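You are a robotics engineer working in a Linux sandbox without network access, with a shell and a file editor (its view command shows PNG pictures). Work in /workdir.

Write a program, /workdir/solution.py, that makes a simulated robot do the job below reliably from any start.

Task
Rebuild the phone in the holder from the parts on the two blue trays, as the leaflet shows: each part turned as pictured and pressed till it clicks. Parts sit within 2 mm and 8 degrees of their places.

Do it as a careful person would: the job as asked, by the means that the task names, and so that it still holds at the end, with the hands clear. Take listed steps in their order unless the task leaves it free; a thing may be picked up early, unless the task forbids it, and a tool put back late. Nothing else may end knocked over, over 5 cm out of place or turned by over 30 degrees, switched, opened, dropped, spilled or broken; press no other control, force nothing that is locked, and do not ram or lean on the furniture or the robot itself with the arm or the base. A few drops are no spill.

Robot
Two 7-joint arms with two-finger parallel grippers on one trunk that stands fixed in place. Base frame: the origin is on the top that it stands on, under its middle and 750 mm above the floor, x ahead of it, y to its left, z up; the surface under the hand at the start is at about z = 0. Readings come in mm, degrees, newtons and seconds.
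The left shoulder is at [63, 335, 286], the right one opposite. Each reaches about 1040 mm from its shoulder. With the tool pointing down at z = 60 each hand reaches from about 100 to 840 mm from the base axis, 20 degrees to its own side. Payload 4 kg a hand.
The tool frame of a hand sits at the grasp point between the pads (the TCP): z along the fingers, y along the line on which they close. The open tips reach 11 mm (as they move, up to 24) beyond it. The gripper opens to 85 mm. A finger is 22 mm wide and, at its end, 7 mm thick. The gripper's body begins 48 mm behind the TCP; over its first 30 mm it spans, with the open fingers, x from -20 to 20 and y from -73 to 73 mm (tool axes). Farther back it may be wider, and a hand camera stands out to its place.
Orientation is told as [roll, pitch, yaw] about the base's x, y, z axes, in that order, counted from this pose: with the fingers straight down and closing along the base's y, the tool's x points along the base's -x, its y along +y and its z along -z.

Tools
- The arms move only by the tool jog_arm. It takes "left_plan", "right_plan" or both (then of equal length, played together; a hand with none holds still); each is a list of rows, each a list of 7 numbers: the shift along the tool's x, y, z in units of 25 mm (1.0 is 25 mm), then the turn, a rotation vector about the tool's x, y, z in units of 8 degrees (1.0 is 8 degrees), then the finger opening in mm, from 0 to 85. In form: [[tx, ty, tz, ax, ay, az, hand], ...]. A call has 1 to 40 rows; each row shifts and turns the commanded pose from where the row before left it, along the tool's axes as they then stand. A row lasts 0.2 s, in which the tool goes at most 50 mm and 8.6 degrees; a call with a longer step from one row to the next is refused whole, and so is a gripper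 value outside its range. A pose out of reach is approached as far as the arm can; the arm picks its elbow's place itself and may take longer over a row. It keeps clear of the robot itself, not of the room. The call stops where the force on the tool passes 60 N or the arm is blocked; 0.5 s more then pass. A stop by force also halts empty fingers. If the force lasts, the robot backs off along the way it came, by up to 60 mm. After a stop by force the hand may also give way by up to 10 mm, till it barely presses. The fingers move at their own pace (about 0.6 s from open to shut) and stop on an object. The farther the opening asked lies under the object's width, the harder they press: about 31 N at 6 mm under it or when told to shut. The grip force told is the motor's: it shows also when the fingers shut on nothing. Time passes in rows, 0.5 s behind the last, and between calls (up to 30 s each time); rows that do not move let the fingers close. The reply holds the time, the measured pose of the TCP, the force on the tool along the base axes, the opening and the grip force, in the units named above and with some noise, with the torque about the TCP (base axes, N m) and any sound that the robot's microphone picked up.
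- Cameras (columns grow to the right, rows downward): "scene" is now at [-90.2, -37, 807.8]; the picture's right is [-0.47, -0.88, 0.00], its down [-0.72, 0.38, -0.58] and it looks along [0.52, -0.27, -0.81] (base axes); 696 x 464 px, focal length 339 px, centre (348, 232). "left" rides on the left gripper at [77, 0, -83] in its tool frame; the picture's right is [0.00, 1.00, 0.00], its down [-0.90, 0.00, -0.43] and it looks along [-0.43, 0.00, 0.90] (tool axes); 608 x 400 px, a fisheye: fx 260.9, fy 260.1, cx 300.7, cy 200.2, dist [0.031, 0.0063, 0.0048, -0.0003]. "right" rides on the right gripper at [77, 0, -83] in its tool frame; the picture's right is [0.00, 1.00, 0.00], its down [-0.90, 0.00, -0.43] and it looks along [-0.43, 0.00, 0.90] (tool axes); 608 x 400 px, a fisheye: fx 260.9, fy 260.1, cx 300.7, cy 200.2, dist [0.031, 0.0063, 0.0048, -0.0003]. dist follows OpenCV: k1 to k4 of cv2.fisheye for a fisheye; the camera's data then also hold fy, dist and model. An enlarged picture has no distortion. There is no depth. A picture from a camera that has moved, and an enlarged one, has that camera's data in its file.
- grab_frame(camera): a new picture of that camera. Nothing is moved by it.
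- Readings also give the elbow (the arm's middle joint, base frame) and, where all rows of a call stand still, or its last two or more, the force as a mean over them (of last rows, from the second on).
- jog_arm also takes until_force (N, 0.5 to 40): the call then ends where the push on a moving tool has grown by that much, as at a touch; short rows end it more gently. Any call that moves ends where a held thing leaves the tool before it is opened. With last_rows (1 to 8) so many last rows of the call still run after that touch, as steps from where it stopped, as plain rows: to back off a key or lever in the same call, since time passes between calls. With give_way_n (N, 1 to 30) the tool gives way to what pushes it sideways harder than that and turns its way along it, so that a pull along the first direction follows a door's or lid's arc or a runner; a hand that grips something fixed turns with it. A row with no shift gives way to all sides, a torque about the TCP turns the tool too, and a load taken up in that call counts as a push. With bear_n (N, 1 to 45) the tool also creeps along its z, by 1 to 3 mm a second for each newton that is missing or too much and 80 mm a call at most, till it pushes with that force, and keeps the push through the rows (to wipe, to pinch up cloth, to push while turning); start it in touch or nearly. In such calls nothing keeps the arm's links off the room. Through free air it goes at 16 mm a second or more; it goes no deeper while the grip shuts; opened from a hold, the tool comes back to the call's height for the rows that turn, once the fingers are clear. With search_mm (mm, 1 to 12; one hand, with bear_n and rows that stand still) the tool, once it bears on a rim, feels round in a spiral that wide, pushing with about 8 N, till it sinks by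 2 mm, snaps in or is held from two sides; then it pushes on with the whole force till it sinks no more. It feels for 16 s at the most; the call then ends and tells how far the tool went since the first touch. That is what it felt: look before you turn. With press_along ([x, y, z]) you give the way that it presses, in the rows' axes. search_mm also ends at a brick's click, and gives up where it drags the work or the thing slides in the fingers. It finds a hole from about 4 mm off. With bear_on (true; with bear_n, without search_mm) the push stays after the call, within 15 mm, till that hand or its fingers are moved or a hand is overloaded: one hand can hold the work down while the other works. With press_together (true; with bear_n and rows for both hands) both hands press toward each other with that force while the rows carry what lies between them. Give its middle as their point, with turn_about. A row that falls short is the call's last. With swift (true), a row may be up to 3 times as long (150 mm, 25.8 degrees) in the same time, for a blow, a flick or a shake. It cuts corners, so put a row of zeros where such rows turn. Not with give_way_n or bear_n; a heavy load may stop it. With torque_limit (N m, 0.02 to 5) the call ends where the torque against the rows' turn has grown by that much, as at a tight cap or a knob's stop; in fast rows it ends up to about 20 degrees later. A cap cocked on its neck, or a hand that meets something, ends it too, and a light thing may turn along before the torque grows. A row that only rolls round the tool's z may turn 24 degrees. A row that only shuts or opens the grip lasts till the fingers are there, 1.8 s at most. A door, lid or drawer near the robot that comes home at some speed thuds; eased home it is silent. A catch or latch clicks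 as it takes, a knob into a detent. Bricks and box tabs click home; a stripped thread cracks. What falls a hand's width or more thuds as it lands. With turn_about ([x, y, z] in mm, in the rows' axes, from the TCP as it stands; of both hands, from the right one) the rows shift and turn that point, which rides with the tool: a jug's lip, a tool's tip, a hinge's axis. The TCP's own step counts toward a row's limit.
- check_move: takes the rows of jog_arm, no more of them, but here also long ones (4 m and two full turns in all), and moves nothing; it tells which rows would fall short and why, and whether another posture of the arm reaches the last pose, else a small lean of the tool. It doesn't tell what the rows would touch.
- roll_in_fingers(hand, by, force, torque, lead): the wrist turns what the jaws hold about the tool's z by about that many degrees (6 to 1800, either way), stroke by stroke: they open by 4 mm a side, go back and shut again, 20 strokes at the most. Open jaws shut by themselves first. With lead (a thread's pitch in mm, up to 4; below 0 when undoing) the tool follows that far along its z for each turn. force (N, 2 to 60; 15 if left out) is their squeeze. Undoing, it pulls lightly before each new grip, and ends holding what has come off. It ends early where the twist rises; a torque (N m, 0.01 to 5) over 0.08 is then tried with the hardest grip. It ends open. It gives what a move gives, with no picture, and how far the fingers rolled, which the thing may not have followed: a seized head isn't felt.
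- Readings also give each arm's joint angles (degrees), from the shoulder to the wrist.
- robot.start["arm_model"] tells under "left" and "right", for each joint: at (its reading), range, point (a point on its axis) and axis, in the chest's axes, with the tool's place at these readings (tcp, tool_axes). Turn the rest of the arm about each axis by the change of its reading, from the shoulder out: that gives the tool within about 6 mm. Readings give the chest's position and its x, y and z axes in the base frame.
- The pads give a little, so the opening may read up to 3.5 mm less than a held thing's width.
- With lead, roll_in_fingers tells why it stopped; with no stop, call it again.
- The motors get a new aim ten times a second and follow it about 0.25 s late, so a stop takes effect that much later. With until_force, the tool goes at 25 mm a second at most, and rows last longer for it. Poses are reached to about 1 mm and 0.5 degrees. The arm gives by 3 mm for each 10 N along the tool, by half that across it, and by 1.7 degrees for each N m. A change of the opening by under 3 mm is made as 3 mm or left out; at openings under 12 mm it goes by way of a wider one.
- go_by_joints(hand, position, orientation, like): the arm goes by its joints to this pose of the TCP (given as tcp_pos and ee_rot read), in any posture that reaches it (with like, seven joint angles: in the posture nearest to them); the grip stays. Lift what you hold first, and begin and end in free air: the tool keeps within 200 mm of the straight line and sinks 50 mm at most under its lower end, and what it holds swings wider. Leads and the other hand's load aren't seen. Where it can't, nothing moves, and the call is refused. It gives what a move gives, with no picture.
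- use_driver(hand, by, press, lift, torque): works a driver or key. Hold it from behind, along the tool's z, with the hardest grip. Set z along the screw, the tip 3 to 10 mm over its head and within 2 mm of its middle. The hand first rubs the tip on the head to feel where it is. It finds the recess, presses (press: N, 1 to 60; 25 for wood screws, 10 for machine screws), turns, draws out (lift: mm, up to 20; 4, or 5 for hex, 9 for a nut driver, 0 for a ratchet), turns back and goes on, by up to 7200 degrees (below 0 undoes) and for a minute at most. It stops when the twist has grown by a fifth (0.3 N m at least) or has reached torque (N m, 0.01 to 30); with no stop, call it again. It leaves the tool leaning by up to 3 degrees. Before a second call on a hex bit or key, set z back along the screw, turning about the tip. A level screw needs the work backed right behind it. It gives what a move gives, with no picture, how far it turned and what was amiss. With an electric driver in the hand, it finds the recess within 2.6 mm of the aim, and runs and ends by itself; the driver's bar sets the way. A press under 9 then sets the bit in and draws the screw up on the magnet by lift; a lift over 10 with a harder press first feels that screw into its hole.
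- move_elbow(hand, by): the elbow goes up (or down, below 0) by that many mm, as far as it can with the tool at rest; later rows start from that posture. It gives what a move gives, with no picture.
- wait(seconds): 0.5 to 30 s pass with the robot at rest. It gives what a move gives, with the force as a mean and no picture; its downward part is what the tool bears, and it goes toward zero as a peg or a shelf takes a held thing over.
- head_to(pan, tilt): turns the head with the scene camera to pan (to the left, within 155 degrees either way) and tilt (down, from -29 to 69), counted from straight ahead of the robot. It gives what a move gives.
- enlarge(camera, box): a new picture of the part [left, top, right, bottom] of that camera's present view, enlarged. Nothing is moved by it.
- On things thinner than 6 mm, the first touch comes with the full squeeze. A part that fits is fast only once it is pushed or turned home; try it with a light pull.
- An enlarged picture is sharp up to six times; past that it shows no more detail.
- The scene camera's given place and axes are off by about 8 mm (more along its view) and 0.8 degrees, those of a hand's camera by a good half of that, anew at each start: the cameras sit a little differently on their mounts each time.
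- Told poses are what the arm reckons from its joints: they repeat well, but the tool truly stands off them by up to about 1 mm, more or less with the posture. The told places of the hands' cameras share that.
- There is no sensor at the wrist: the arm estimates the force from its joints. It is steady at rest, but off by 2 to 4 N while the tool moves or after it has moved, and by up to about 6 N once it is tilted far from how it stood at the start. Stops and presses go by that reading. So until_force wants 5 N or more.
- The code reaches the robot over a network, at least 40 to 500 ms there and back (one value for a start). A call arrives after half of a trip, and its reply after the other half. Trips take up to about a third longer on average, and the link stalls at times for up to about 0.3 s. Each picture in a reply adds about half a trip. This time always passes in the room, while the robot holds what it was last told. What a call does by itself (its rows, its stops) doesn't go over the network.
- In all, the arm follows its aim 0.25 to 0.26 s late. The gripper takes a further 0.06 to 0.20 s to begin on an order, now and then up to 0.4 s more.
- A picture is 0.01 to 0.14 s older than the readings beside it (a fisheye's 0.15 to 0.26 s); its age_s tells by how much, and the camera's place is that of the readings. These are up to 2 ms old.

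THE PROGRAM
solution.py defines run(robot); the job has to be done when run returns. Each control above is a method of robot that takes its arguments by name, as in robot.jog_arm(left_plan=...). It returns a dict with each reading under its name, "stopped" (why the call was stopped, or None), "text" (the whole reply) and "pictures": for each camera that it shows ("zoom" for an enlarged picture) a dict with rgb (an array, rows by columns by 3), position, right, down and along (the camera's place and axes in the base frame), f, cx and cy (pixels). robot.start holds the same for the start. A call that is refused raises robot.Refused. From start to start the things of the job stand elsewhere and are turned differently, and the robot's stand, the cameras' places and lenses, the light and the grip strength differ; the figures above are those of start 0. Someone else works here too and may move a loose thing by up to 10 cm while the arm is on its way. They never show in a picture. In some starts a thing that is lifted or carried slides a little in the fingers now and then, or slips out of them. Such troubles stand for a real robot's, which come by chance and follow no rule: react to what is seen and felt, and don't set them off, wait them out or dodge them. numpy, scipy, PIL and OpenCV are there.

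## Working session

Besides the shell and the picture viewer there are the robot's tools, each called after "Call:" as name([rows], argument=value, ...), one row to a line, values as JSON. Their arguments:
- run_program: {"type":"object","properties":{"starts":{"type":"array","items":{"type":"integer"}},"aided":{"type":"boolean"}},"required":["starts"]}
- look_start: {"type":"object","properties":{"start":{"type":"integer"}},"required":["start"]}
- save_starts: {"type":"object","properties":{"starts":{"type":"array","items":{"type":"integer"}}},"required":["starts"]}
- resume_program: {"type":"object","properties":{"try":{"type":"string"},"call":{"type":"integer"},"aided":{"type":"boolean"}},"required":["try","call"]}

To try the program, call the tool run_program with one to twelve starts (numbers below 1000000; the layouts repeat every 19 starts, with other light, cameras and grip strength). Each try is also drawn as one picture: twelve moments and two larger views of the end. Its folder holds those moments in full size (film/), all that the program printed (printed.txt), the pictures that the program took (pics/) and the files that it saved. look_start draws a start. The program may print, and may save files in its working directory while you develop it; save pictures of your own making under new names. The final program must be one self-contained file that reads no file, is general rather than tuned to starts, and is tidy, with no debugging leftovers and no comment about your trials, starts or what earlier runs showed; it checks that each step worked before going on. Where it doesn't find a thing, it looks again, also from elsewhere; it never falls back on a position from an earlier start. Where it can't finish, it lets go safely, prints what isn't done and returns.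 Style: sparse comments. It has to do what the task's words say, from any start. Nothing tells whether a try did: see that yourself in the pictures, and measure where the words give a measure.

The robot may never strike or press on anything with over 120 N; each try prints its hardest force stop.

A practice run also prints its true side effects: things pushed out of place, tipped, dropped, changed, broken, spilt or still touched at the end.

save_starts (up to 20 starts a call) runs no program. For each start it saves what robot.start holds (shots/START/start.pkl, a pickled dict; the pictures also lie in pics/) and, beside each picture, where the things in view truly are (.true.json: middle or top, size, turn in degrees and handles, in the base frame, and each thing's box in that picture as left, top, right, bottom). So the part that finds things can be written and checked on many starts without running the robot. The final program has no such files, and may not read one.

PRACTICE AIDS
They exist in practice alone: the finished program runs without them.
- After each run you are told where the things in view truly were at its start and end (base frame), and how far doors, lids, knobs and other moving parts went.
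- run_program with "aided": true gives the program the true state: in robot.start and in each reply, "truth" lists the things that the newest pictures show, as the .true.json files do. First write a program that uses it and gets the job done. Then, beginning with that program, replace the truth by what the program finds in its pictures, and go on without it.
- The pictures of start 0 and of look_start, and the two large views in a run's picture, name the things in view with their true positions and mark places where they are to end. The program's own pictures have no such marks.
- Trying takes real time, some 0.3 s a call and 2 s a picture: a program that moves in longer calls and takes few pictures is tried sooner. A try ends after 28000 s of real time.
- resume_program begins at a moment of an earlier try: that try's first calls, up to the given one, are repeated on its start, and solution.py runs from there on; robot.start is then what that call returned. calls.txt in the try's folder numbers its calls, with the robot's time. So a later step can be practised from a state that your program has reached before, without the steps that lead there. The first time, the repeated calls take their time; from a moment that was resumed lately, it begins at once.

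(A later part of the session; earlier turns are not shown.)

View /workdir/tmp/m0.png

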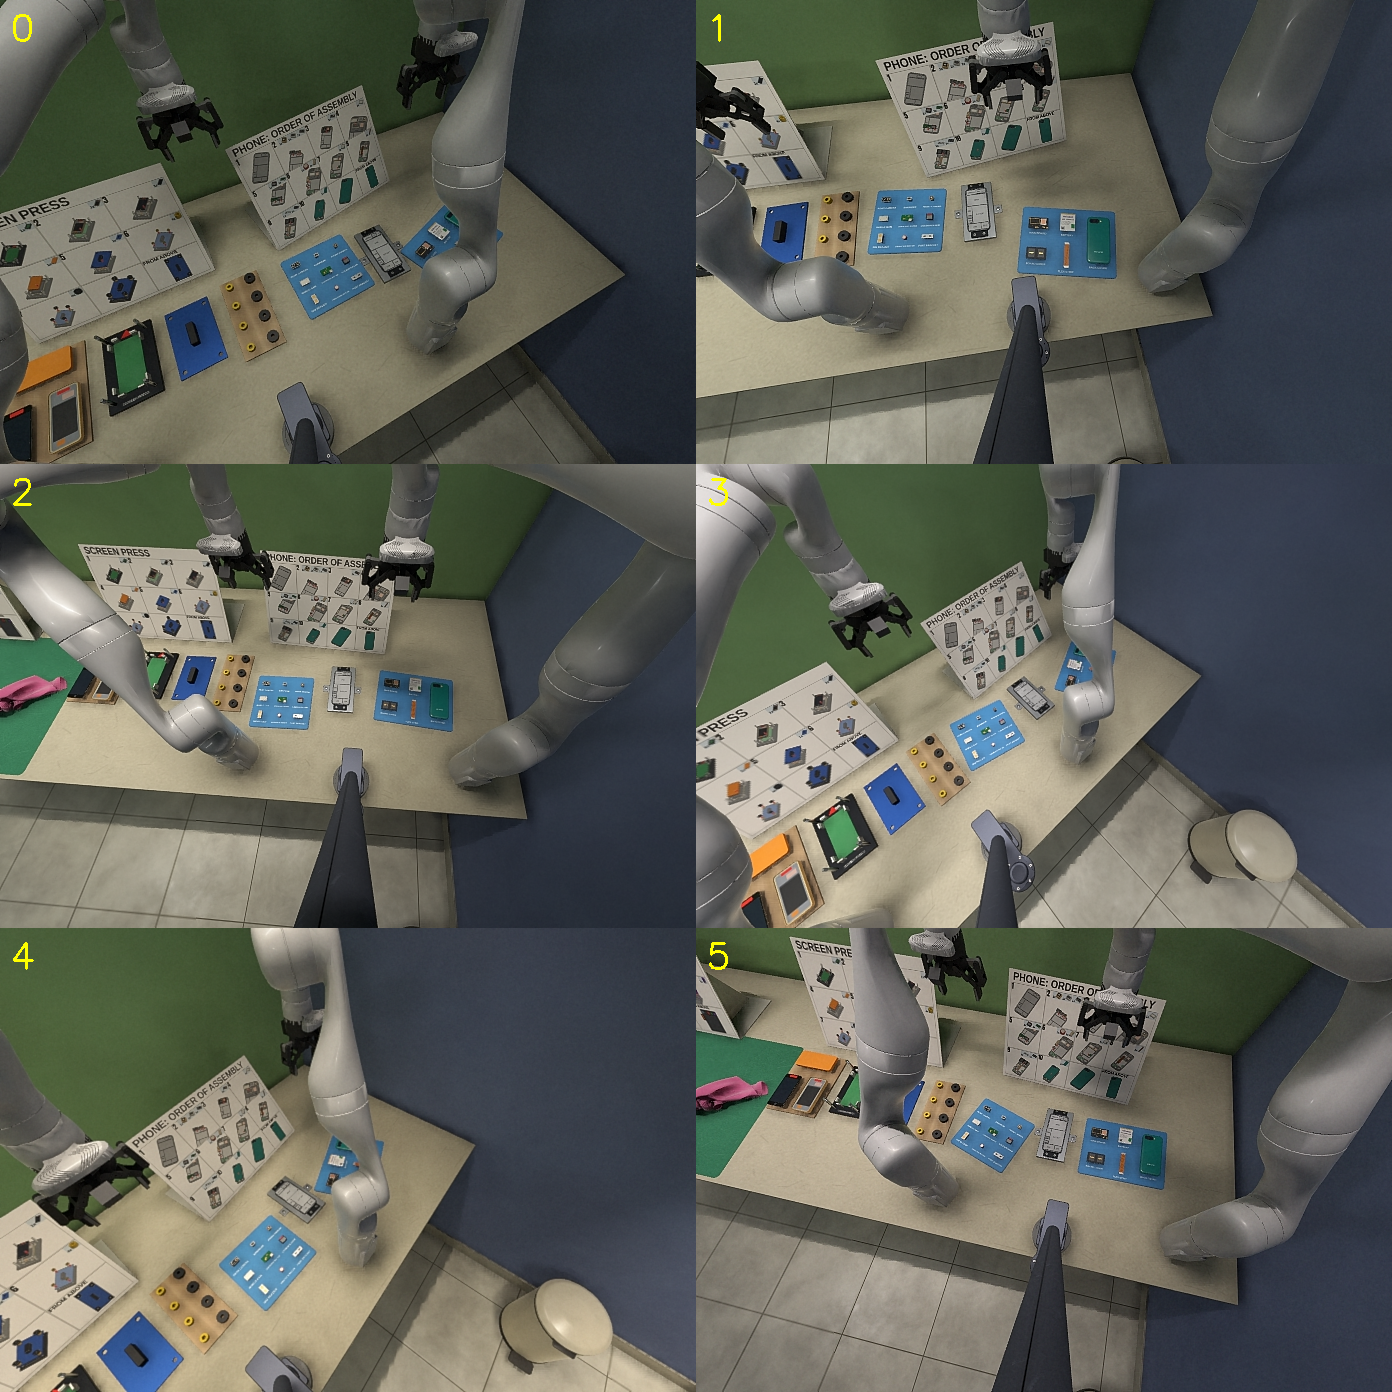

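View /workdir/tmp/m6.png

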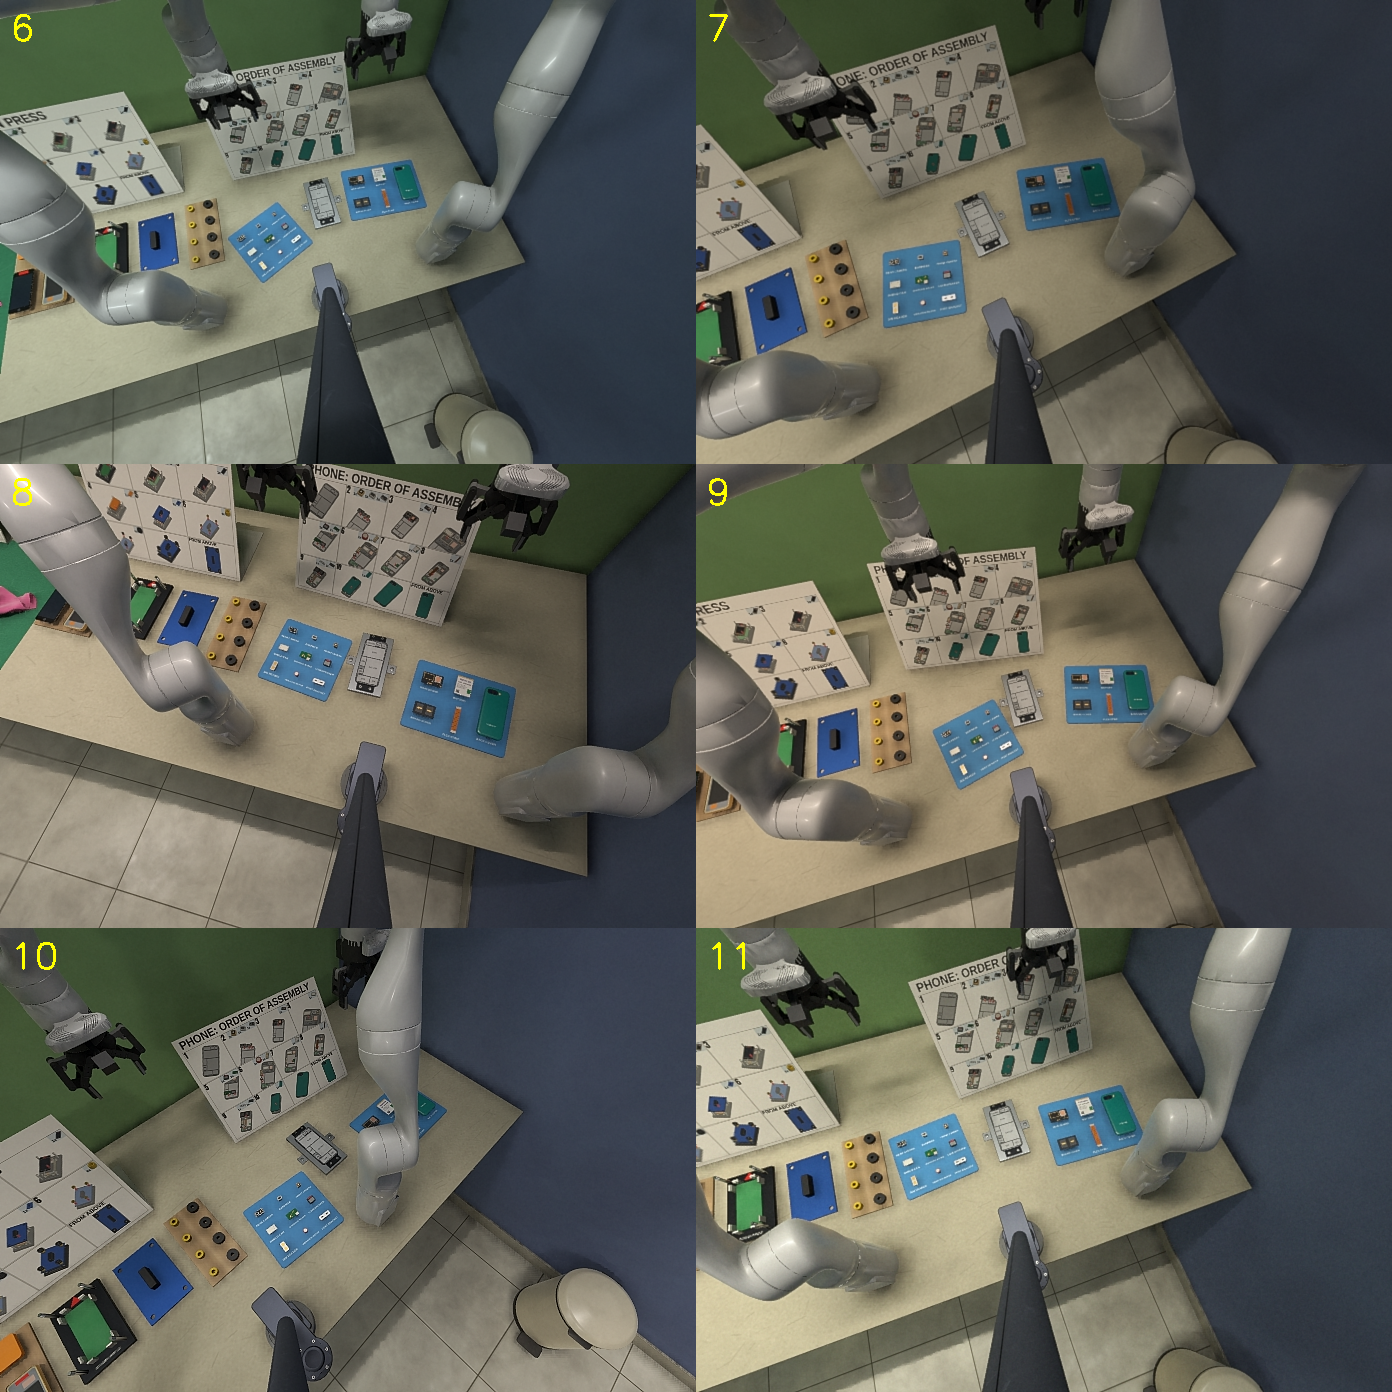

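View /workdir/tmp/m12.png

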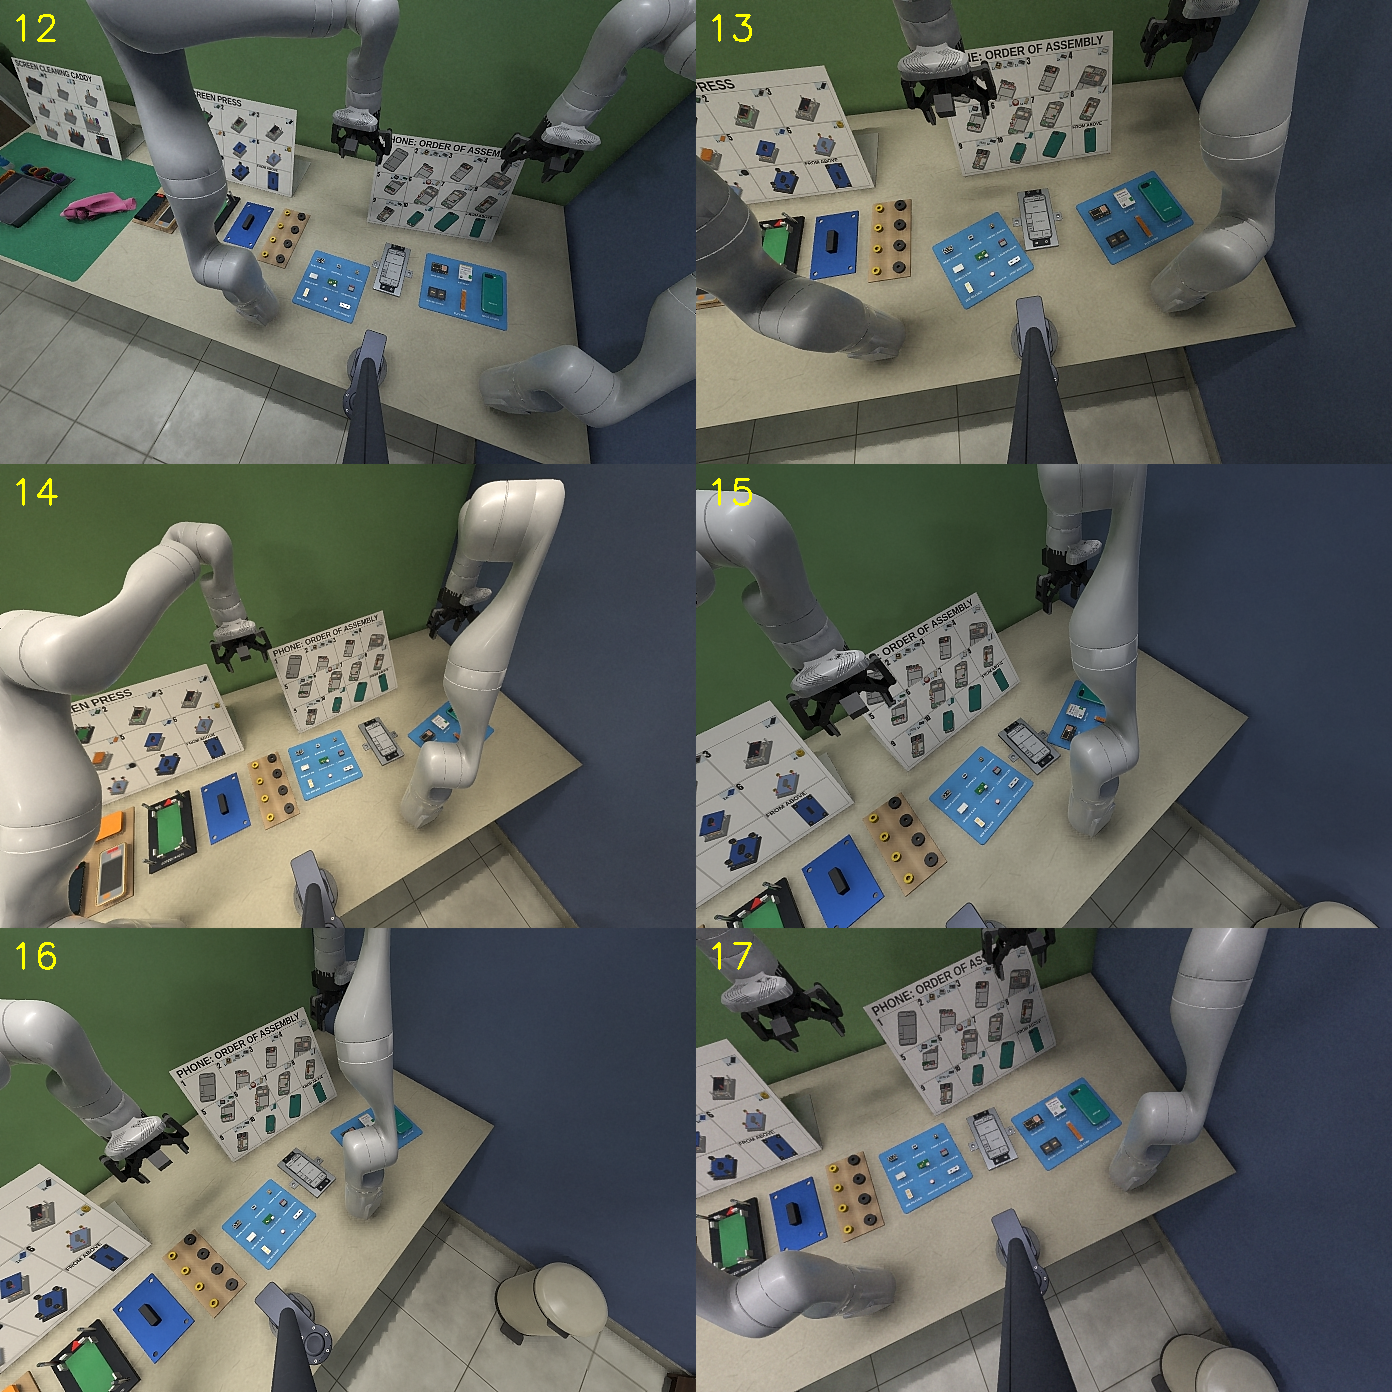

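```bash
cd /workdir; grep -v -E "camera|earpiece|board|shield|loudsp|sim r|vibr|battery|flex|bracket|teal|thumb|yellow" tmp/starts.txt | cut -c1-150
cat > solution.py <<'EOF'
import numpy as np
def run(robot):
    print(robot.start.get('truth'))
    r=robot.jog_arm(left_plan=[[0,2,0,0,0,0,85]]*3, right_plan=[[0,-2,0,0,0,0,85]]*3)
    print(r['text']); print(r.keys()); print(r['pictures'].keys())
    print(r.get('truth'))
    r=robot.head_to(pan=-8,tilt=45)
    print(r['text'])
    r=robot.grab_frame(camera='scene')
    print(r['text']); print(r.keys())
    p=r['pictures']['scene']
    def proj(X):
        d=np.array(X)-p['position']
        return p['cx']+p['f']*d@p['right']/(d@p['along']), p['cy']+p['f']*d@p['down']/(d@p['along'])
    u,v=proj([560,-20,133])
    print(u,v)
    r=robot.enlarge(camera='scene',box=[int(u-110),int(v-73),int(u+110),int(v+73)])
    print(r['text']); print({k:(v if k!='rgb' else v.shape) for k,v in r['pictures']['zoom'].items()})
    for du in (-50,50):
        for dv in (-33,33):
            robot.enlarge(camera='scene',box=[int(u+du-58),int(v+dv-39),int(u+du+58),int(v+dv+39)])
EOF
```

```text
0 [542.9, -10.8, 324.7] [456.5, -530.3, 330.5] [-27.9, 54.3] [-90.2 -37.  807.8] 338.9 260.9 260.9 [0.0, 0.0, 285.8]
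1 [428.8, 532.8, 250.8] [374.9, -30.1, 306.8] [-8.7, 68.8] [-101.    -9.   790.2] 317.3 260.9 260.9 [0.1, -0.2, 286.0]
2 [451.0, 303.6, 289.6] [369.8, -70.0, 354.3] [3.8, 64.9] [-91.3   4.6 787. ] 268.0 260.9 260.9 [0.1, 0.0, 286.0]
      phone leaflet [555.0, 113.0, 133.0] [420.0, 193.0, 265.0] -93.0
3 [453.3, -76.6, 356.6] [431.2, -601.7, 246.5] [-42.3, 57.0] [-104.   -51.   804.2] 263.1 260.9 260.9 [-0.1, 0.1, 285.7]
      phone leaflet [542.0, -397.0, 133.0] [420.0, 193.0, 265.0] -84.0
      large blue kitting tray [249.0, -591.0, 9.0] [250.0, 186.0, 18.0] -60.0
4 [374.1, -40.9, 346.9] [443.1, -604.4, 282.7] [-53.6, 52.2] [-111.7  -65.5  810.7] 303.9 260.9 260.9 [0.1, -0.1, 285.7]
5 [516.3, 355.9, 261.1] [458.4, -30.4, 249.6] [12.1, 68.8] [-101.6   12.5  790.2] 287.8 260.9 260.9 [0.1, -0.0, 286.1]
      phone leaflet [561.0, 50.0, 133.0] [420.0, 193.0, 265.0] -94.0
6 [445.9, 109.5, 258.6] [480.0, -255.3, 287.2] [-16.1, 68.8] [-102.6  -16.5  790.2] 274.6 260.9 260.9 [-0.1, 0.1, 285.9]
      phone leaflet [551.0, -1.0, 133.0] [420.0, 193.0, 265.0] -91.0
7 [445.0, 115.9, 280.4] [528.4, -379.3, 308.5] [-26.4, 66.8] [-103.9  -27.9  792.3] 338.9 260.9 260.9 [-0.0, -0.2, 285.5]
      phone leaflet [573.0, -52.0, 133.0] [420.0, 193.0, 265.0] -91.0
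8 [459.1, 289.9, 278.4] [444.1, -117.5, 310.4] [14.0, 68.8] [-102.1   14.5  790.2] 332.5 260.9 260.9 [-0.2, -0.1, 285.7]
      phone leaflet [564.0, 97.0, 133.0] [420.0, 193.0, 265.0] -94.0
9 [451.7, 82.9, 301.3] [466.9, -278.5, 282.8] [-15.3, 63.5] [-95.2 -17.8 796. ] 309.1 260.9 260.9 [0.0, -0.2, 285.8]
      phone leaflet [550.0, 42.0, 133.0] [420.0, 193.0, 265.0] -98.0
      large blue kitting tray [243.0, -295.0, 9.0] [250.0, 186.0, 18.0] -105.0
10 [538.7, -68.5, 310.1] [416.1, -630.4, 283.1] [-45.3, 60.4] [-109.8  -50.7  799.7] 328.2 260.9 260.9 [0.0, 0.0, 285.9]
      phone leaflet [548.0, -417.0, 133.0] [420.0, 193.0, 265.0] -96.0
11 [496.2, 222.9, 283.0] [496.2, -221.1, 251.6] [-19.5, 68.8] [-103.7  -20.   790.2] 325.7 260.9 260.9 [0.2, 0.1, 285.9]
      phone leaflet [548.0, -155.0, 133.0] [420.0, 193.0, 265.0] -85.0
12 [431.7, 158.3, 305.5] [489.6, -235.7, 318.2] [17.7, 58.1] [-89.3  22.5 802.6] 275.6 260.9 260.9 [0.0, 0.2, 286.0]
      phone leaflet [563.0, -72.0, 133.0] [420.0, 193.0, 265.0] -83.0
13 [368.4, 77.4, 320.9] [497.3, -375.2, 274.5] [-8.4, 65.0] [-95.6  -9.5 794.3] 337.9 260.9 260.9 [0.2, 0.0, 285.8]
      phone leaflet [562.0, -73.0, 133.0] [420.0, 193.0, 265.0] -88.0
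      small blue kitting tray [214.0, 99.0, 8.0] [190.0, 186.0, 17.0] -66.0
14 [542.2, -38.1, 281.2] [418.9, -625.2, 279.6] [-25.9, 50.4] [-85.1 -36.5 813.3] 272.2 260.9 260.9 [0.2, -0.1, 285.9]
15 [372.4, -55.8, 339.7] [408.0, -567.4, 307.4] [-41.7, 50.8] [-98.1 -55.1 812.7] 337.8 260.9 260.9 [-0.1, -0.1, 285.9]
16 [373.2, -44.6, 259.0] [417.5, -625.6, 265.8] [-49.6, 59.6] [-113.1  -55.2  800.8] 296.3 260.9 260.9 [0.1, -0.1, 285.8]
17 [507.7, 193.0, 287.0] [487.1, -241.9, 309.7] [-25.1, 68.8] [-105.9  -25.4  790.2] 322.5 260.9 260.9 [-0.1, 0.1, 285.9]
      phone leaflet [560.0, -121.0, 133.0] [420.0, 193.0, 265.0] -79.0
18 [542.1, 37.9, 308.3] [411.9, -354.8, 338.7] [-33.3, 65.2] [-105.8  -35.6  794.1] 361.3 260.9 260.9 [-0.1, -0.0, 285.7]
      phone leaflet [576.0, -142.0, 133.0] [420.0, 193.0, 265.0] -97.0
      large blue kitting tray [320.0, -322.0, 9.0] [250.0, 186.0, 18.0] -86.0
```

Call:
run_program(starts=[11], aided=true)

```text
start 11: the program ran to its end; ended at 4 s after 8 calls; force stops 0; side effects: none; picture: runs/003_start11/film.png
truly, at the start (base frame, mm): rear camera middle [345.0, 220.0, 16.0], turned -84.0 degrees; earpiece middle [352.0, 158.0, 15.0], turned -84.0 degrees; front camera middle [358.0, 98.0, 16.0], turned -84.0 degrees; main board middle [287.0, -196.0, 15.0], turned -93.0 degrees; shield can middle [289.0, 214.0, 14.0], turned -84.0 degrees; charging board middle [294.0, 152.0, 16.0], turned -84.0 degrees; loudspeaker middle [302.0, 92.0, 16.0], turned -84.0 degrees; sim reader middle [234.0, 208.0, 15.0], turned -84.0 degrees; vibration motor middle [240.0, 146.0, 15.0], turned -84.0 degrees; slim battery middle [289.0, -273.0, 16.0], turned -93.0 degrees; flex strip middle [199.0, -268.0, 15.0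], turned -93.0 degrees; board cover middle [203.0, -191.0, 15.0], turned -93.0 degrees; port bracket middle [247.0, 86.0, 15.0], turned -84.0 degrees; teal back cover middle [241.0, -352.0, 16.0], turned -93.0 degrees; phone leaflet middle [548.0, -155.0, 133.0], turned -85.0 degrees; thumb nut middle [386.0, 296.0, 14.0], turned -90.0 degrees
truly, at the end (base frame, mm): rear camera middle [345.0, 220.0, 16.0], turned -84.0 degrees; earpiece middle [352.0, 158.0, 15.0], turned -84.0 degrees; front camera middle [358.0, 98.0, 16.0], turned -84.0 degrees; main board middle [287.0, -196.0, 15.0], turned -93.0 degrees; shield can middle [289.0, 214.0, 14.0], turned -84.0 degrees; charging board middle [294.0, 152.0, 16.0], turned -84.0 degrees; loudspeaker middle [302.0, 92.0, 16.0], turned -84.0 degrees; sim reader middle [234.0, 208.0, 15.0], turned -84.0 degrees; vibration motor middle [240.0, 146.0, 15.0], turned -84.0 degrees; slim battery middle [289.0, -273.0, 16.0], turned -93.0 degrees; flex strip middle [199.0, -268.0, 15.0], turned -93.0 degrees; board cover middle [203.0, -191.0, 15.0], turned -93.0 degrees; port bracket middle [247.0, 86.0, 15.0], turned -84.0 degrees; teal back cover middle [241.0, -352.0, 16.0], turned -93.0 degrees; phone leaflet middle [548.0, -155.0, 133.0], turned -85.0 degrees; yellow buffer middle [386.0, 350.0, 12.0], turned -90.0 degrees
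speaker', 'centre': [302.0, 92.0, 16.0], 'size': [18.0, 17.0, 5.0], 'yaw': -84.0, 'tilt': 0, 'foot_top_z': [13.0, 18.0]}, {'name': 'sim reader', 'centre': [234.0, 208.0, 15.0], 'size': [12.0, 26.0, 3.0], 'yaw': -84.0, 'tilt': 0, 'foot_top_z': [13.0, 16.0]}, {'name': 'vibration motor', 'centre': [240.0, 146.0, 15.0], 'size': [11.0, 11.0, 4.0], 'yaw': -84.0, 'tilt': 0, 'foot_top_z': [13.0, 17.0]}, {'name': 'slim battery', 'centre': [289.0, -273.0, 16.0], 'size': [40.0, 50.0, 5.0], 'yaw': -93.0, 'tilt': 0, 'foot_top_z': [13.0, 18.0]}, {'name': 'flex strip', 'centre': [199.0, -268.0, 15.0], 'size': [12.0, 67.0, 4.0], 'yaw': -93.0, 'tilt': 0, 'foot_top_z': [13.0, 17.0]}, {'name': 'board cover', 'centre': [203.0, -191.0, 15.0], 'size': [51.0, 31.0, 5.0], 'yaw': -93.0, 'tilt': 0, 'foot_top_z': [13.0, 18.0]}, {'name': 'port bracket', 'centre': [247.0, 86.0, 15.0], 'size': [30.0, 11.0, 5.0], 'yaw': -84.0, 'tilt': 0, 'foot_top_z': [13.0, 18.0]}, {'name': 'teal back cover', 'centre': [241.0, -352.0, 16.0], 'size': [60.0, 128.0, 6.0], 'yaw': -93.0, 'tilt': 0, 'foot_top_z': [13.0, 19.0]}, {'name': 'phone leaflet', 'centre': [548.0, -155.0, 133.0], 'size': [420.0, 193.0, 265.0], 'yaw': -85.0, 'tilt': 0, 'foot_top_z': [0.0, 265.0]}, {'name': 'yellow buffer', 'centre': [386.0, 350.0, 12.0], 'size': [18.0, 18.0, 12.0], 'yaw': -90.0, 'tilt': 0, 'foot_top_z': [6.0, 18.0]}]
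time: 2.8
left_tcp_pos: [495.5, 372.3, 283.1]
left_ee_rot: [0.0, -0.1, 0.1]
left_wrist_force: [0.3, -1.7, 0.7]
left_ft_torque: [0.33, -0.07, -0.09]
left_gripper_width: 85.0
left_gripper_force: 0.1
left_joint angles: [-41.0, 28.3, -55.2, 86.7, 23.5, 77.3, 163.7]
left_elbow: [201.7, 463.9, 658.9]
right_tcp_pos: [495.8, -371.3, 251.5]
right_ee_rot: [0.0, 0.0, 0.1]
right_wrist_force: [-0.5, 0.0, 1.6]
right_ft_torque: [-0.04, -0.31, -0.07]
right_gripper_width: 85.0
right_gripper_force: 0.2
right_joint angles: [-42.0, 31.4, -57.7, 90.5, 27.3, 73.4, 160.2]
right_elbow: [213.8, -479.9, 648.0]
chest position: [0.2, 0.1, 285.9]
chest axes: [[1.0, 0.0, 0.0], [0.0, 1.0, 0.0], [0.0, 0.0, 1.0]]
head pan, tilt: [-8.0, 44.9]
taken
dict_keys(['stopped', 'text', 'taken', 'truth', 'pictures'])
319.8398498762204 247.57305128954113
3.16 times; it has an f, cx and cy of its own
{'position': array([-72.1, -12.3, 821.5]), 'right': array([-0.1393, -0.9903,  0.    ]), 'down': array([-0.6995,  0.0984, -0.7079]), 'along': array([ 0.701 , -0.0986, -0.7063]), 'f': 1030.3, 'cx': 439.7, 'cy': 184.5, 'age_s': 0.044, 'rgb': (464, 696, 3)}
```

```bash
cd /workdir; ls -R runs/003_start11 | head -50; cat runs/003_start11/calls.txt; head -c 3000 runs/003_start11/printed.txt | tail -c 400; grep -n -A25 "^time" runs/003_start11/printed.txt | head -30 | cut -c1-300
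```

```text
runs/003_start11:
calls.txt
film
film.png
pics
printed.txt
solution.py

runs/003_start11/film:
00_0s.png
01_0s.png
02_0s.png
03_3s.png
04_3s.png
05_3s.png
06_3s.png
07_3s.png
08_3s.png
09_4s.png
10_4s.png
11_4s.png

runs/003_start11/pics:
000_left.json
000_left.png
000_right.json
000_right.png
000_scene.json
000_scene.png
003_scene.json
003_scene.png
004_zoom.json
004_zoom.png
005_zoom.json
005_zoom.png
006_zoom.json
006_zoom.png
007_zoom.json
007_zoom.png
008_zoom.json
008_zoom.png
1 1.4 s jog_arm
2 2.8 s head_to
3 3.0 s grab_frame
4 3.3 s enlarge
5 3.5 s enlarge
6 3.8 s enlarge
7 4.0 s enlarge
8 4.3 s enlarge
.1, 0.8]
right_ft_torque: [-0.03, -0.35, -0.07]
right_gripper_width: 85.0
right_gripper_force: 0.0
right_joint angles: [-42.1, 31.5, -57.7, 90.3, 27.3, 73.5, 160.4]
right_elbow: [214.1, -479.9, 647.1]
left joints allow a turn about the tool's z of: [50.0, -360.0]
right joints allow a turn about the tool's z of: [360.0, -50.0]
chest position: [0.2, 0.1, 285.9]
chest axes: [[1.0, 0.0, 0.0], [0.0, 1.2:time: 1.4
3-left_tcp_pos: [495.4, 372.8, 282.9]
4-left_ee_rot: [-0.1, -0.1, 0.1]
5-left_wrist_force: [0.5, -1.8, 1.2]
6-left_ft_torque: [0.32, -0.07, -0.05]
7-left_gripper_width: 85.0
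8-left_gripper_force: 0.1
9-left_joint angles: [-41.2, 28.3, -55.2, 86.7, 23.5, 77.2, 163.9]
10-left_elbow: [201.0, 464.1, 658.8]
11-right_tcp_pos: [496.5, -372.0, 251.6]
12-right_ee_rot: [0.1, 0.0, 0.1]
13-right_wrist_force: [-1.1, 0.1, 0.8]
14-right_ft_torque: [-0.03, -0.35, -0.07]
15-right_gripper_width: 85.0
16-right_gripper_force: 0.0
17-right_joint angles: [-42.1, 31.5, -57.7, 90.3, 27.3, 73.5, 160.4]
18-right_elbow: [214.1, -479.9, 647.1]
19-left joints allow a turn about the tool's z of: [50.0, -360.0]
20-right joints allow a turn about the tool's z of: [360.0, -50.0]
21-chest position: [0.2, 0.1, 285.9]
22-chest axes: [[1.0, 0.0, 0.0], [0.0, 1.0, 0.0], [0.0, 0.0, 1.0]]
23-head pan, tilt: [-19.5, 68.8]
24-dict_keys(['stopped', 'text', 'time', 'left_tcp_pos', 'left_ee_rot', 'left_wrist_force', 'left_ft_torque', 'left_gripper_width', 'left_gripper_force', 'left_joint angles', 'left_elbow', 'right_tcp_pos', 'right_ee_rot', 'right_wrist_force', 'right_ft_torque', 'right_gripper_width', 'right_gripper_
25-dict_keys([])
26-[{'name': 'rear camera', 'centre': [345.0, 220.0, 16.0], 'size': [24.0, 13.0, 6.0], 'yaw': -84.0, 'tilt': 0, 'foot_top_z': [13.0, 19.0]}, {'name': 'earpiece', 'centre': [352.0, 158.0, 15.0], 'size': [12.0, 9.0, 5.0], 'yaw': -84.0, 'tilt': 0, 'foot_top_z': [13.0, 18.0]}, {'name': 'front camera', '
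27:time: 2.8
28-left_tcp_pos: [495.5, 372.3, 283.1]
29-left_ee_rot: [0.0, -0.1, 0.1]
30-left_wrist_force: [0.3, -1.7, 0.7]
31-left_ft_torque: [0.33, -0.07, -0.09]
```

View /workdir/runs/003_start11/film.png

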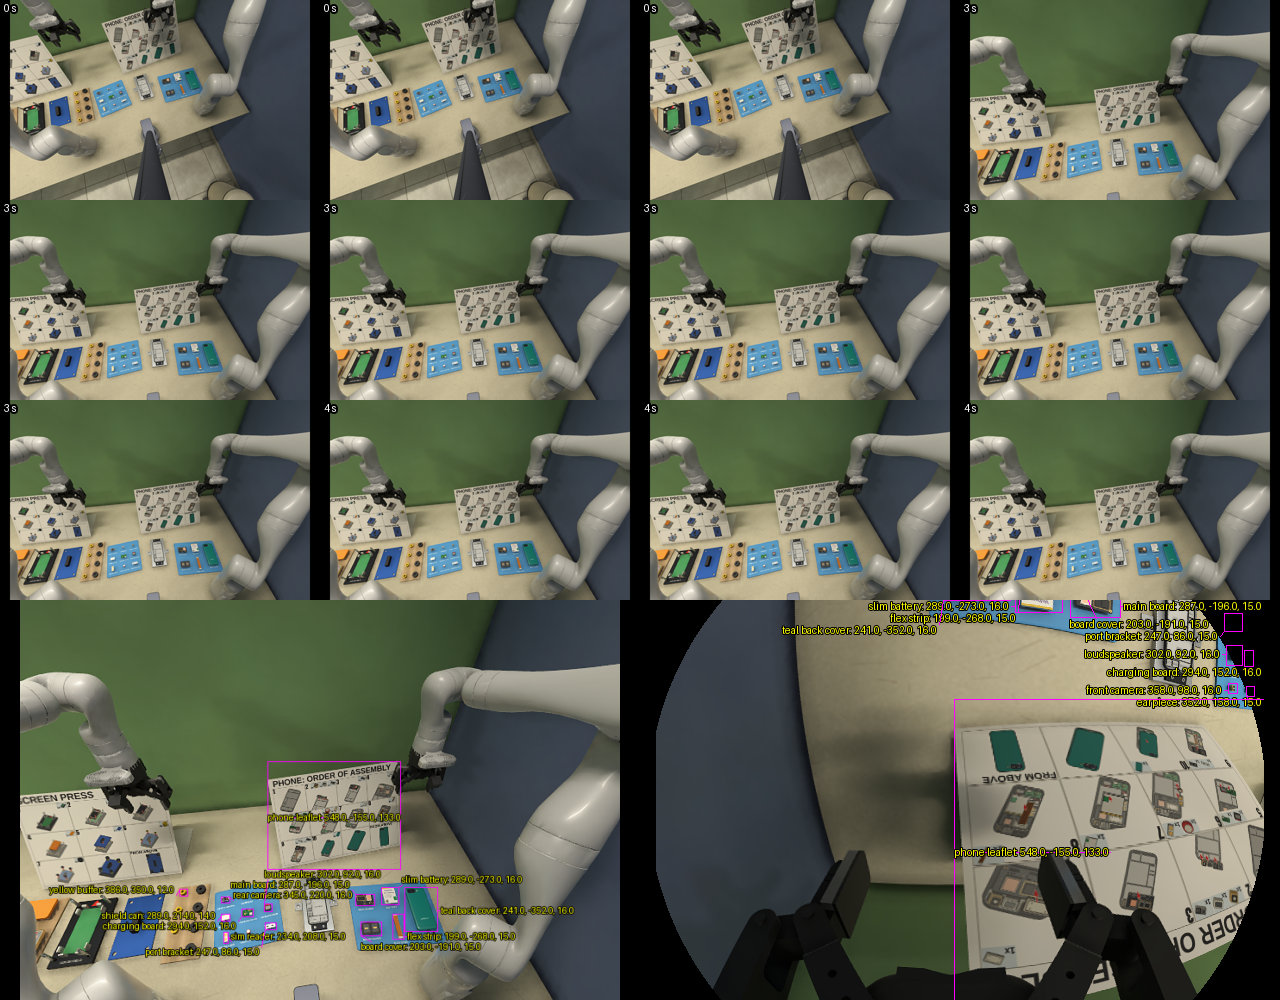

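```bash
cd /workdir; cat > base.py <<'EOF'
import numpy as np, cv2, pickle
from scipy.spatial.transform import Rotation as Rot
R0=np.diag([-1.,1,-1])
def rot_of(rpy): return Rot.from_euler('xyz',rpy,degrees=True).as_matrix()@R0
def project(p,X):
    d=np.asarray(X,float)-p['position']
    x,y,z=d@p['right'],d@p['down'],d@p['along']
    if p.get('model')=='fisheye':
        r=np.hypot(x,y); t=np.arctan2(r,z); k=p['dist']
        s=t*(1+k[0]*t**2+k[1]*t**4+k[2]*t**6+k[3]*t**8)/np.maximum(r,1e-9)
        return np.stack([p['cx']+p['f']*x*s,p['cy']+p['fy']*y*s],-1)
    return np.stack([p['cx']+p['f']*x/z,p['cy']+p.get('fy',p['f'])*y/z],-1)
class B:
    def __init__(s,robot):
        s.robot=robot; s.r=robot.start; s.grip={h:85 for h in('left','right')}; s.log=[]
    def pose(s,h): return np.array(s.r[h+'_tcp_pos']),rot_of(s.r[h+'_ee_rot'])
    def rows(s,P,R,P1,R1,g,step=40,turn=8):
        rv=Rot.from_matrix(R.T@R1).as_rotvec()
        n=max(1,int(np.ceil(max(np.linalg.norm(P1-P)/step,np.degrees(np.linalg.norm(rv))/turn))))
        out=[]
        for i in range(n):
            Ri=R@Rot.from_rotvec(rv*i/n).as_matrix()
            out.append([*(Ri.T@(P1-P)/n/25),*(np.degrees(rv)/n/8),g])
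        return [[float(x) for x in r] for r in out]
    def move(s,h,P1,rpy,g=None,step=40,turn=8,still=0,**kw):
        if g is not None: s.grip[h]=g
        P,R=s.pose(h)
        rows=s.rows(P,R,np.array(P1,float),rot_of(rpy),s.grip[h],step,turn)+[[0]*6+[s.grip[h]]]*still
        for i in range(0,len(rows),40):
            s.r=s.robot.jog_arm(**{h+'_plan':rows[i:i+40]},**kw)
        s.say(h); return s.r
    def say(s,h):
        r=s.r; extra=[l for l in r['text'].split('\n') if not l.startswith(('time','left','right','chest','head'))]
        print(r['time'],h,r[h+'_tcp_pos'],r[h+'_ee_rot'],'F',r[h+'_wrist_force'],'w',r[h+'_gripper_width'],r[h+'_gripper_force'],r['stopped'],extra)
    def grab(s,c,tag=''):
        p=s.robot.grab_frame(camera=c)['pictures'][c]; s.log.append((tag,c,p,{k:v for k,v in s.r.items() if k!='pictures'})); return p
    def zoom(s,c,p,X,z,tag=''):
        u,v=project(p,X); H,W=p['rgb'].shape[:2]; w,h=W/z/2,H/z/2
        u=np.clip(u,w,W-w); v=np.clip(v,h,H-h)
        r=s.robot.enlarge(camera=c,box=[int(u-w),int(v-h),int(u+w),int(v+h)])
        q=r['pictures']['zoom']; s.log.append((tag,c,q,{k:v for k,v in s.r.items() if k!='pictures'})); return q
    def save(s): pickle.dump(s.log,open('log.pkl','wb'))
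EOF
cat > exp.py <<'EOF'
def run(robot):
    b=B(robot)
    b.move('left',[400,400,283],[0,0,0])
    b.move('right',[330,-221,252],[0,0,0])
    b.move('right',[370,-170,235],[0,-30,5])
    p=b.grab('right')
    c=np.array([548,-155,133.]); ex=np.array([np.cos(np.radians(-85)),np.sin(np.radians(-85)),0]); ey=np.array([-ex[1],ex[0],0])
    up=ey*193+np.array([0,0,265]); 
    for j in (0.2,-0.08,-0.36):
        for i in (-1.5,-.5,.5,1.5):
            b.zoom('right',p,c+ex*i*102+up*j,3.5)
    b.move('right',[300,-50,150],[0,0,0])
    p=b.grab('right')
    b.zoom('right',p,[290,-30,15],1.8)
    b.save()
EOF
cat base.py exp.py > solution.py
```

```text
(no output)
```

Call:
run_program(starts=[11])

```text
start 11: the program ran to its end; ended at 11 s after 19 calls; force stops 0; side effects: none; picture: runs/004_start11/film.png
truly, at the start (base frame, mm): rear camera middle [345.0, 220.0, 16.0], turned -84.0 degrees; earpiece middle [352.0, 158.0, 15.0], turned -84.0 degrees; front camera middle [358.0, 98.0, 16.0], turned -84.0 degrees; main board middle [287.0, -196.0, 15.0], turned -93.0 degrees; shield can middle [289.0, 214.0, 14.0], turned -84.0 degrees; charging board middle [294.0, 152.0, 16.0], turned -84.0 degrees; loudspeaker middle [302.0, 92.0, 16.0], turned -84.0 degrees; sim reader middle [234.0, 208.0, 15.0], turned -84.0 degrees; vibration motor middle [240.0, 146.0, 15.0], turned -84.0 degrees; slim battery middle [289.0, -273.0, 16.0], turned -93.0 degrees; flex strip middle [199.0, -268.0, 15.0], turned -93.0 degrees; board cover middle [203.0, -191.0, 15.0], turned -93.0 degrees; port bracket middle [247.0, 86.0, 15.0], turned -84.0 degrees; teal back cover middle [241.0, -352.0, 16.0], turned -93.0 degrees; phone leaflet middle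 [548.0, -155.0, 133.0], turned -85.0 degrees; thumb nut middle [386.0, 296.0, 14.0], turned -90.0 degrees
truly, at the end (base frame, mm): rear camera middle [345.0, 220.0, 16.0], turned -84.0 degrees; earpiece middle [352.0, 158.0, 15.0], turned -84.0 degrees; front camera middle [358.0, 98.0, 16.0], turned -84.0 degrees; main board middle [287.0, -196.0, 15.0], turned -93.0 degrees; shield can middle [289.0, 214.0, 14.0], turned -84.0 degrees; charging board middle [294.0, 152.0, 16.0], turned -84.0 degrees; loudspeaker middle [302.0, 92.0, 16.0], turned -84.0 degrees; sim reader middle [234.0, 208.0, 15.0], turned -84.0 degrees; vibration motor middle [240.0, 146.0, 15.0], turned -84.0 degrees; slim battery middle [289.0, -273.0, 16.0], turned -93.0 degrees; flex strip middle [199.0, -268.0, 15.0], turned -93.0 degrees; board cover middle [203.0, -191.0, 15.0], turned -93.0 degrees; port bracket middle [247.0, 86.0, 15.0], turned -84.0 degrees; teal back cover middle [241.0, -352.0, 16.0], turned -93.0 degrees; small blue kitting tray middle [294.0, 152.0, 8.0], turned -84.0 degrees; phone leaflet middle [548.0, -155.0, 133.0], turned -85.0 degrees
1.8 left [400.0, 399.9, 282.9] [-0.1, -0.2, 0.1] F [1.3, -0.6, -0.2] w 85.0 0.1 None []
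3.5 right [330.1, -220.9, 252.0] [-0.1, -0.3, 0.0] F [-0.9, 0.7, 0.4] w 85.0 0.0 None []
5.0 right [369.9, -170.9, 235.1] [-0.2, -29.6, 4.8] F [-1.7, -1.5, -0.1] w 85.0 0.1 None []
10.6 right [298.9, -48.5, 150.3] [0.1, -0.2, 0.1] F [0.4, 1.7, 1.1] w 85.0 0.1 None []
```

```bash
cd /workdir; cat > mont.py <<'EOF'
import sys,cv2,numpy as np
def mont(ims,cols,out,scale=1):
    ims=[cv2.imread(i) if isinstance(i,str) else i for i in ims]
    ims=[cv2.cvtColor(i,cv2.COLOR_GRAY2BGR) if i.ndim==2 else i for i in ims]
    H=max(i.shape[0] for i in ims);W=max(i.shape[1] for i in ims)
    rows=(len(ims)+cols-1)//cols
    M=np.zeros((rows*H,cols*W,3),np.uint8)
    for k,i in enumerate(ims): M[k//cols*H:k//cols*H+i.shape[0],k%cols*W:k%cols*W+i.shape[1]]=i
    if scale!=1: M=cv2.resize(M,None,fx=scale,fy=scale,interpolation=cv2.INTER_AREA if scale<1 else cv2.INTER_CUBIC)
    cv2.imwrite(out,M)
if __name__=='__main__':
    a=sys.argv; rot=a[3]=='r'
    ims=[cv2.imread(f) for f in a[4:]]
    if rot: ims=[i[::-1,::-1] for i in ims]
    mont(ims,int(a[2]),a[1])
EOF
ls runs/004_start11/pics/*.png runs/004_start11; cd runs/004_start11/pics; python3 ../../../mont.py /workdir/tmp/a.png 3 r 004_right.png 0*_zoom.png 018_right.png
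```

```text
runs/004_start11/pics/000_left.png
runs/004_start11/pics/000_right.png
runs/004_start11/pics/000_scene.png
runs/004_start11/pics/004_right.png
runs/004_start11/pics/006_zoom.png
runs/004_start11/pics/007_zoom.png
runs/004_start11/pics/008_zoom.png
runs/004_start11/pics/009_zoom.png
runs/004_start11/pics/010_zoom.png
runs/004_start11/pics/011_zoom.png
runs/004_start11/pics/012_zoom.png
runs/004_start11/pics/013_zoom.png
runs/004_start11/pics/014_zoom.png
runs/004_start11/pics/015_zoom.png
runs/004_start11/pics/016_zoom.png
runs/004_start11/pics/017_zoom.png
runs/004_start11/pics/020_right.png
runs/004_start11/pics/021_zoom.png

runs/004_start11:
calls.txt
film
film.png
log.pkl
pics
printed.txt
solution.py[ WARN:0@0.321] global loadsave.cpp:275 findDecoder imread_('018_right.png'): can't open/read file: check file path/integrity
Traceback (most recent call last):
  File "/workdir/runs/004_start11/pics/../../../mont.py", line 14, in <module>
    if rot: ims=[i[::-1,::-1] for i in ims]
                 ~^^^^^^^^^^^
TypeError: 'NoneType' object is not subscriptable
```

View /workdir/tmp/a.png

```text
The path /workdir/tmp/a.png does not exist. Please provide a valid path.
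```

```bash
cd /workdir/runs/004_start11/pics; python3 ../../../mont.py /workdir/tmp/a.png 3 r 004_right.png 0*_zoom.png 020_right.png
```

```text
(no output)
```

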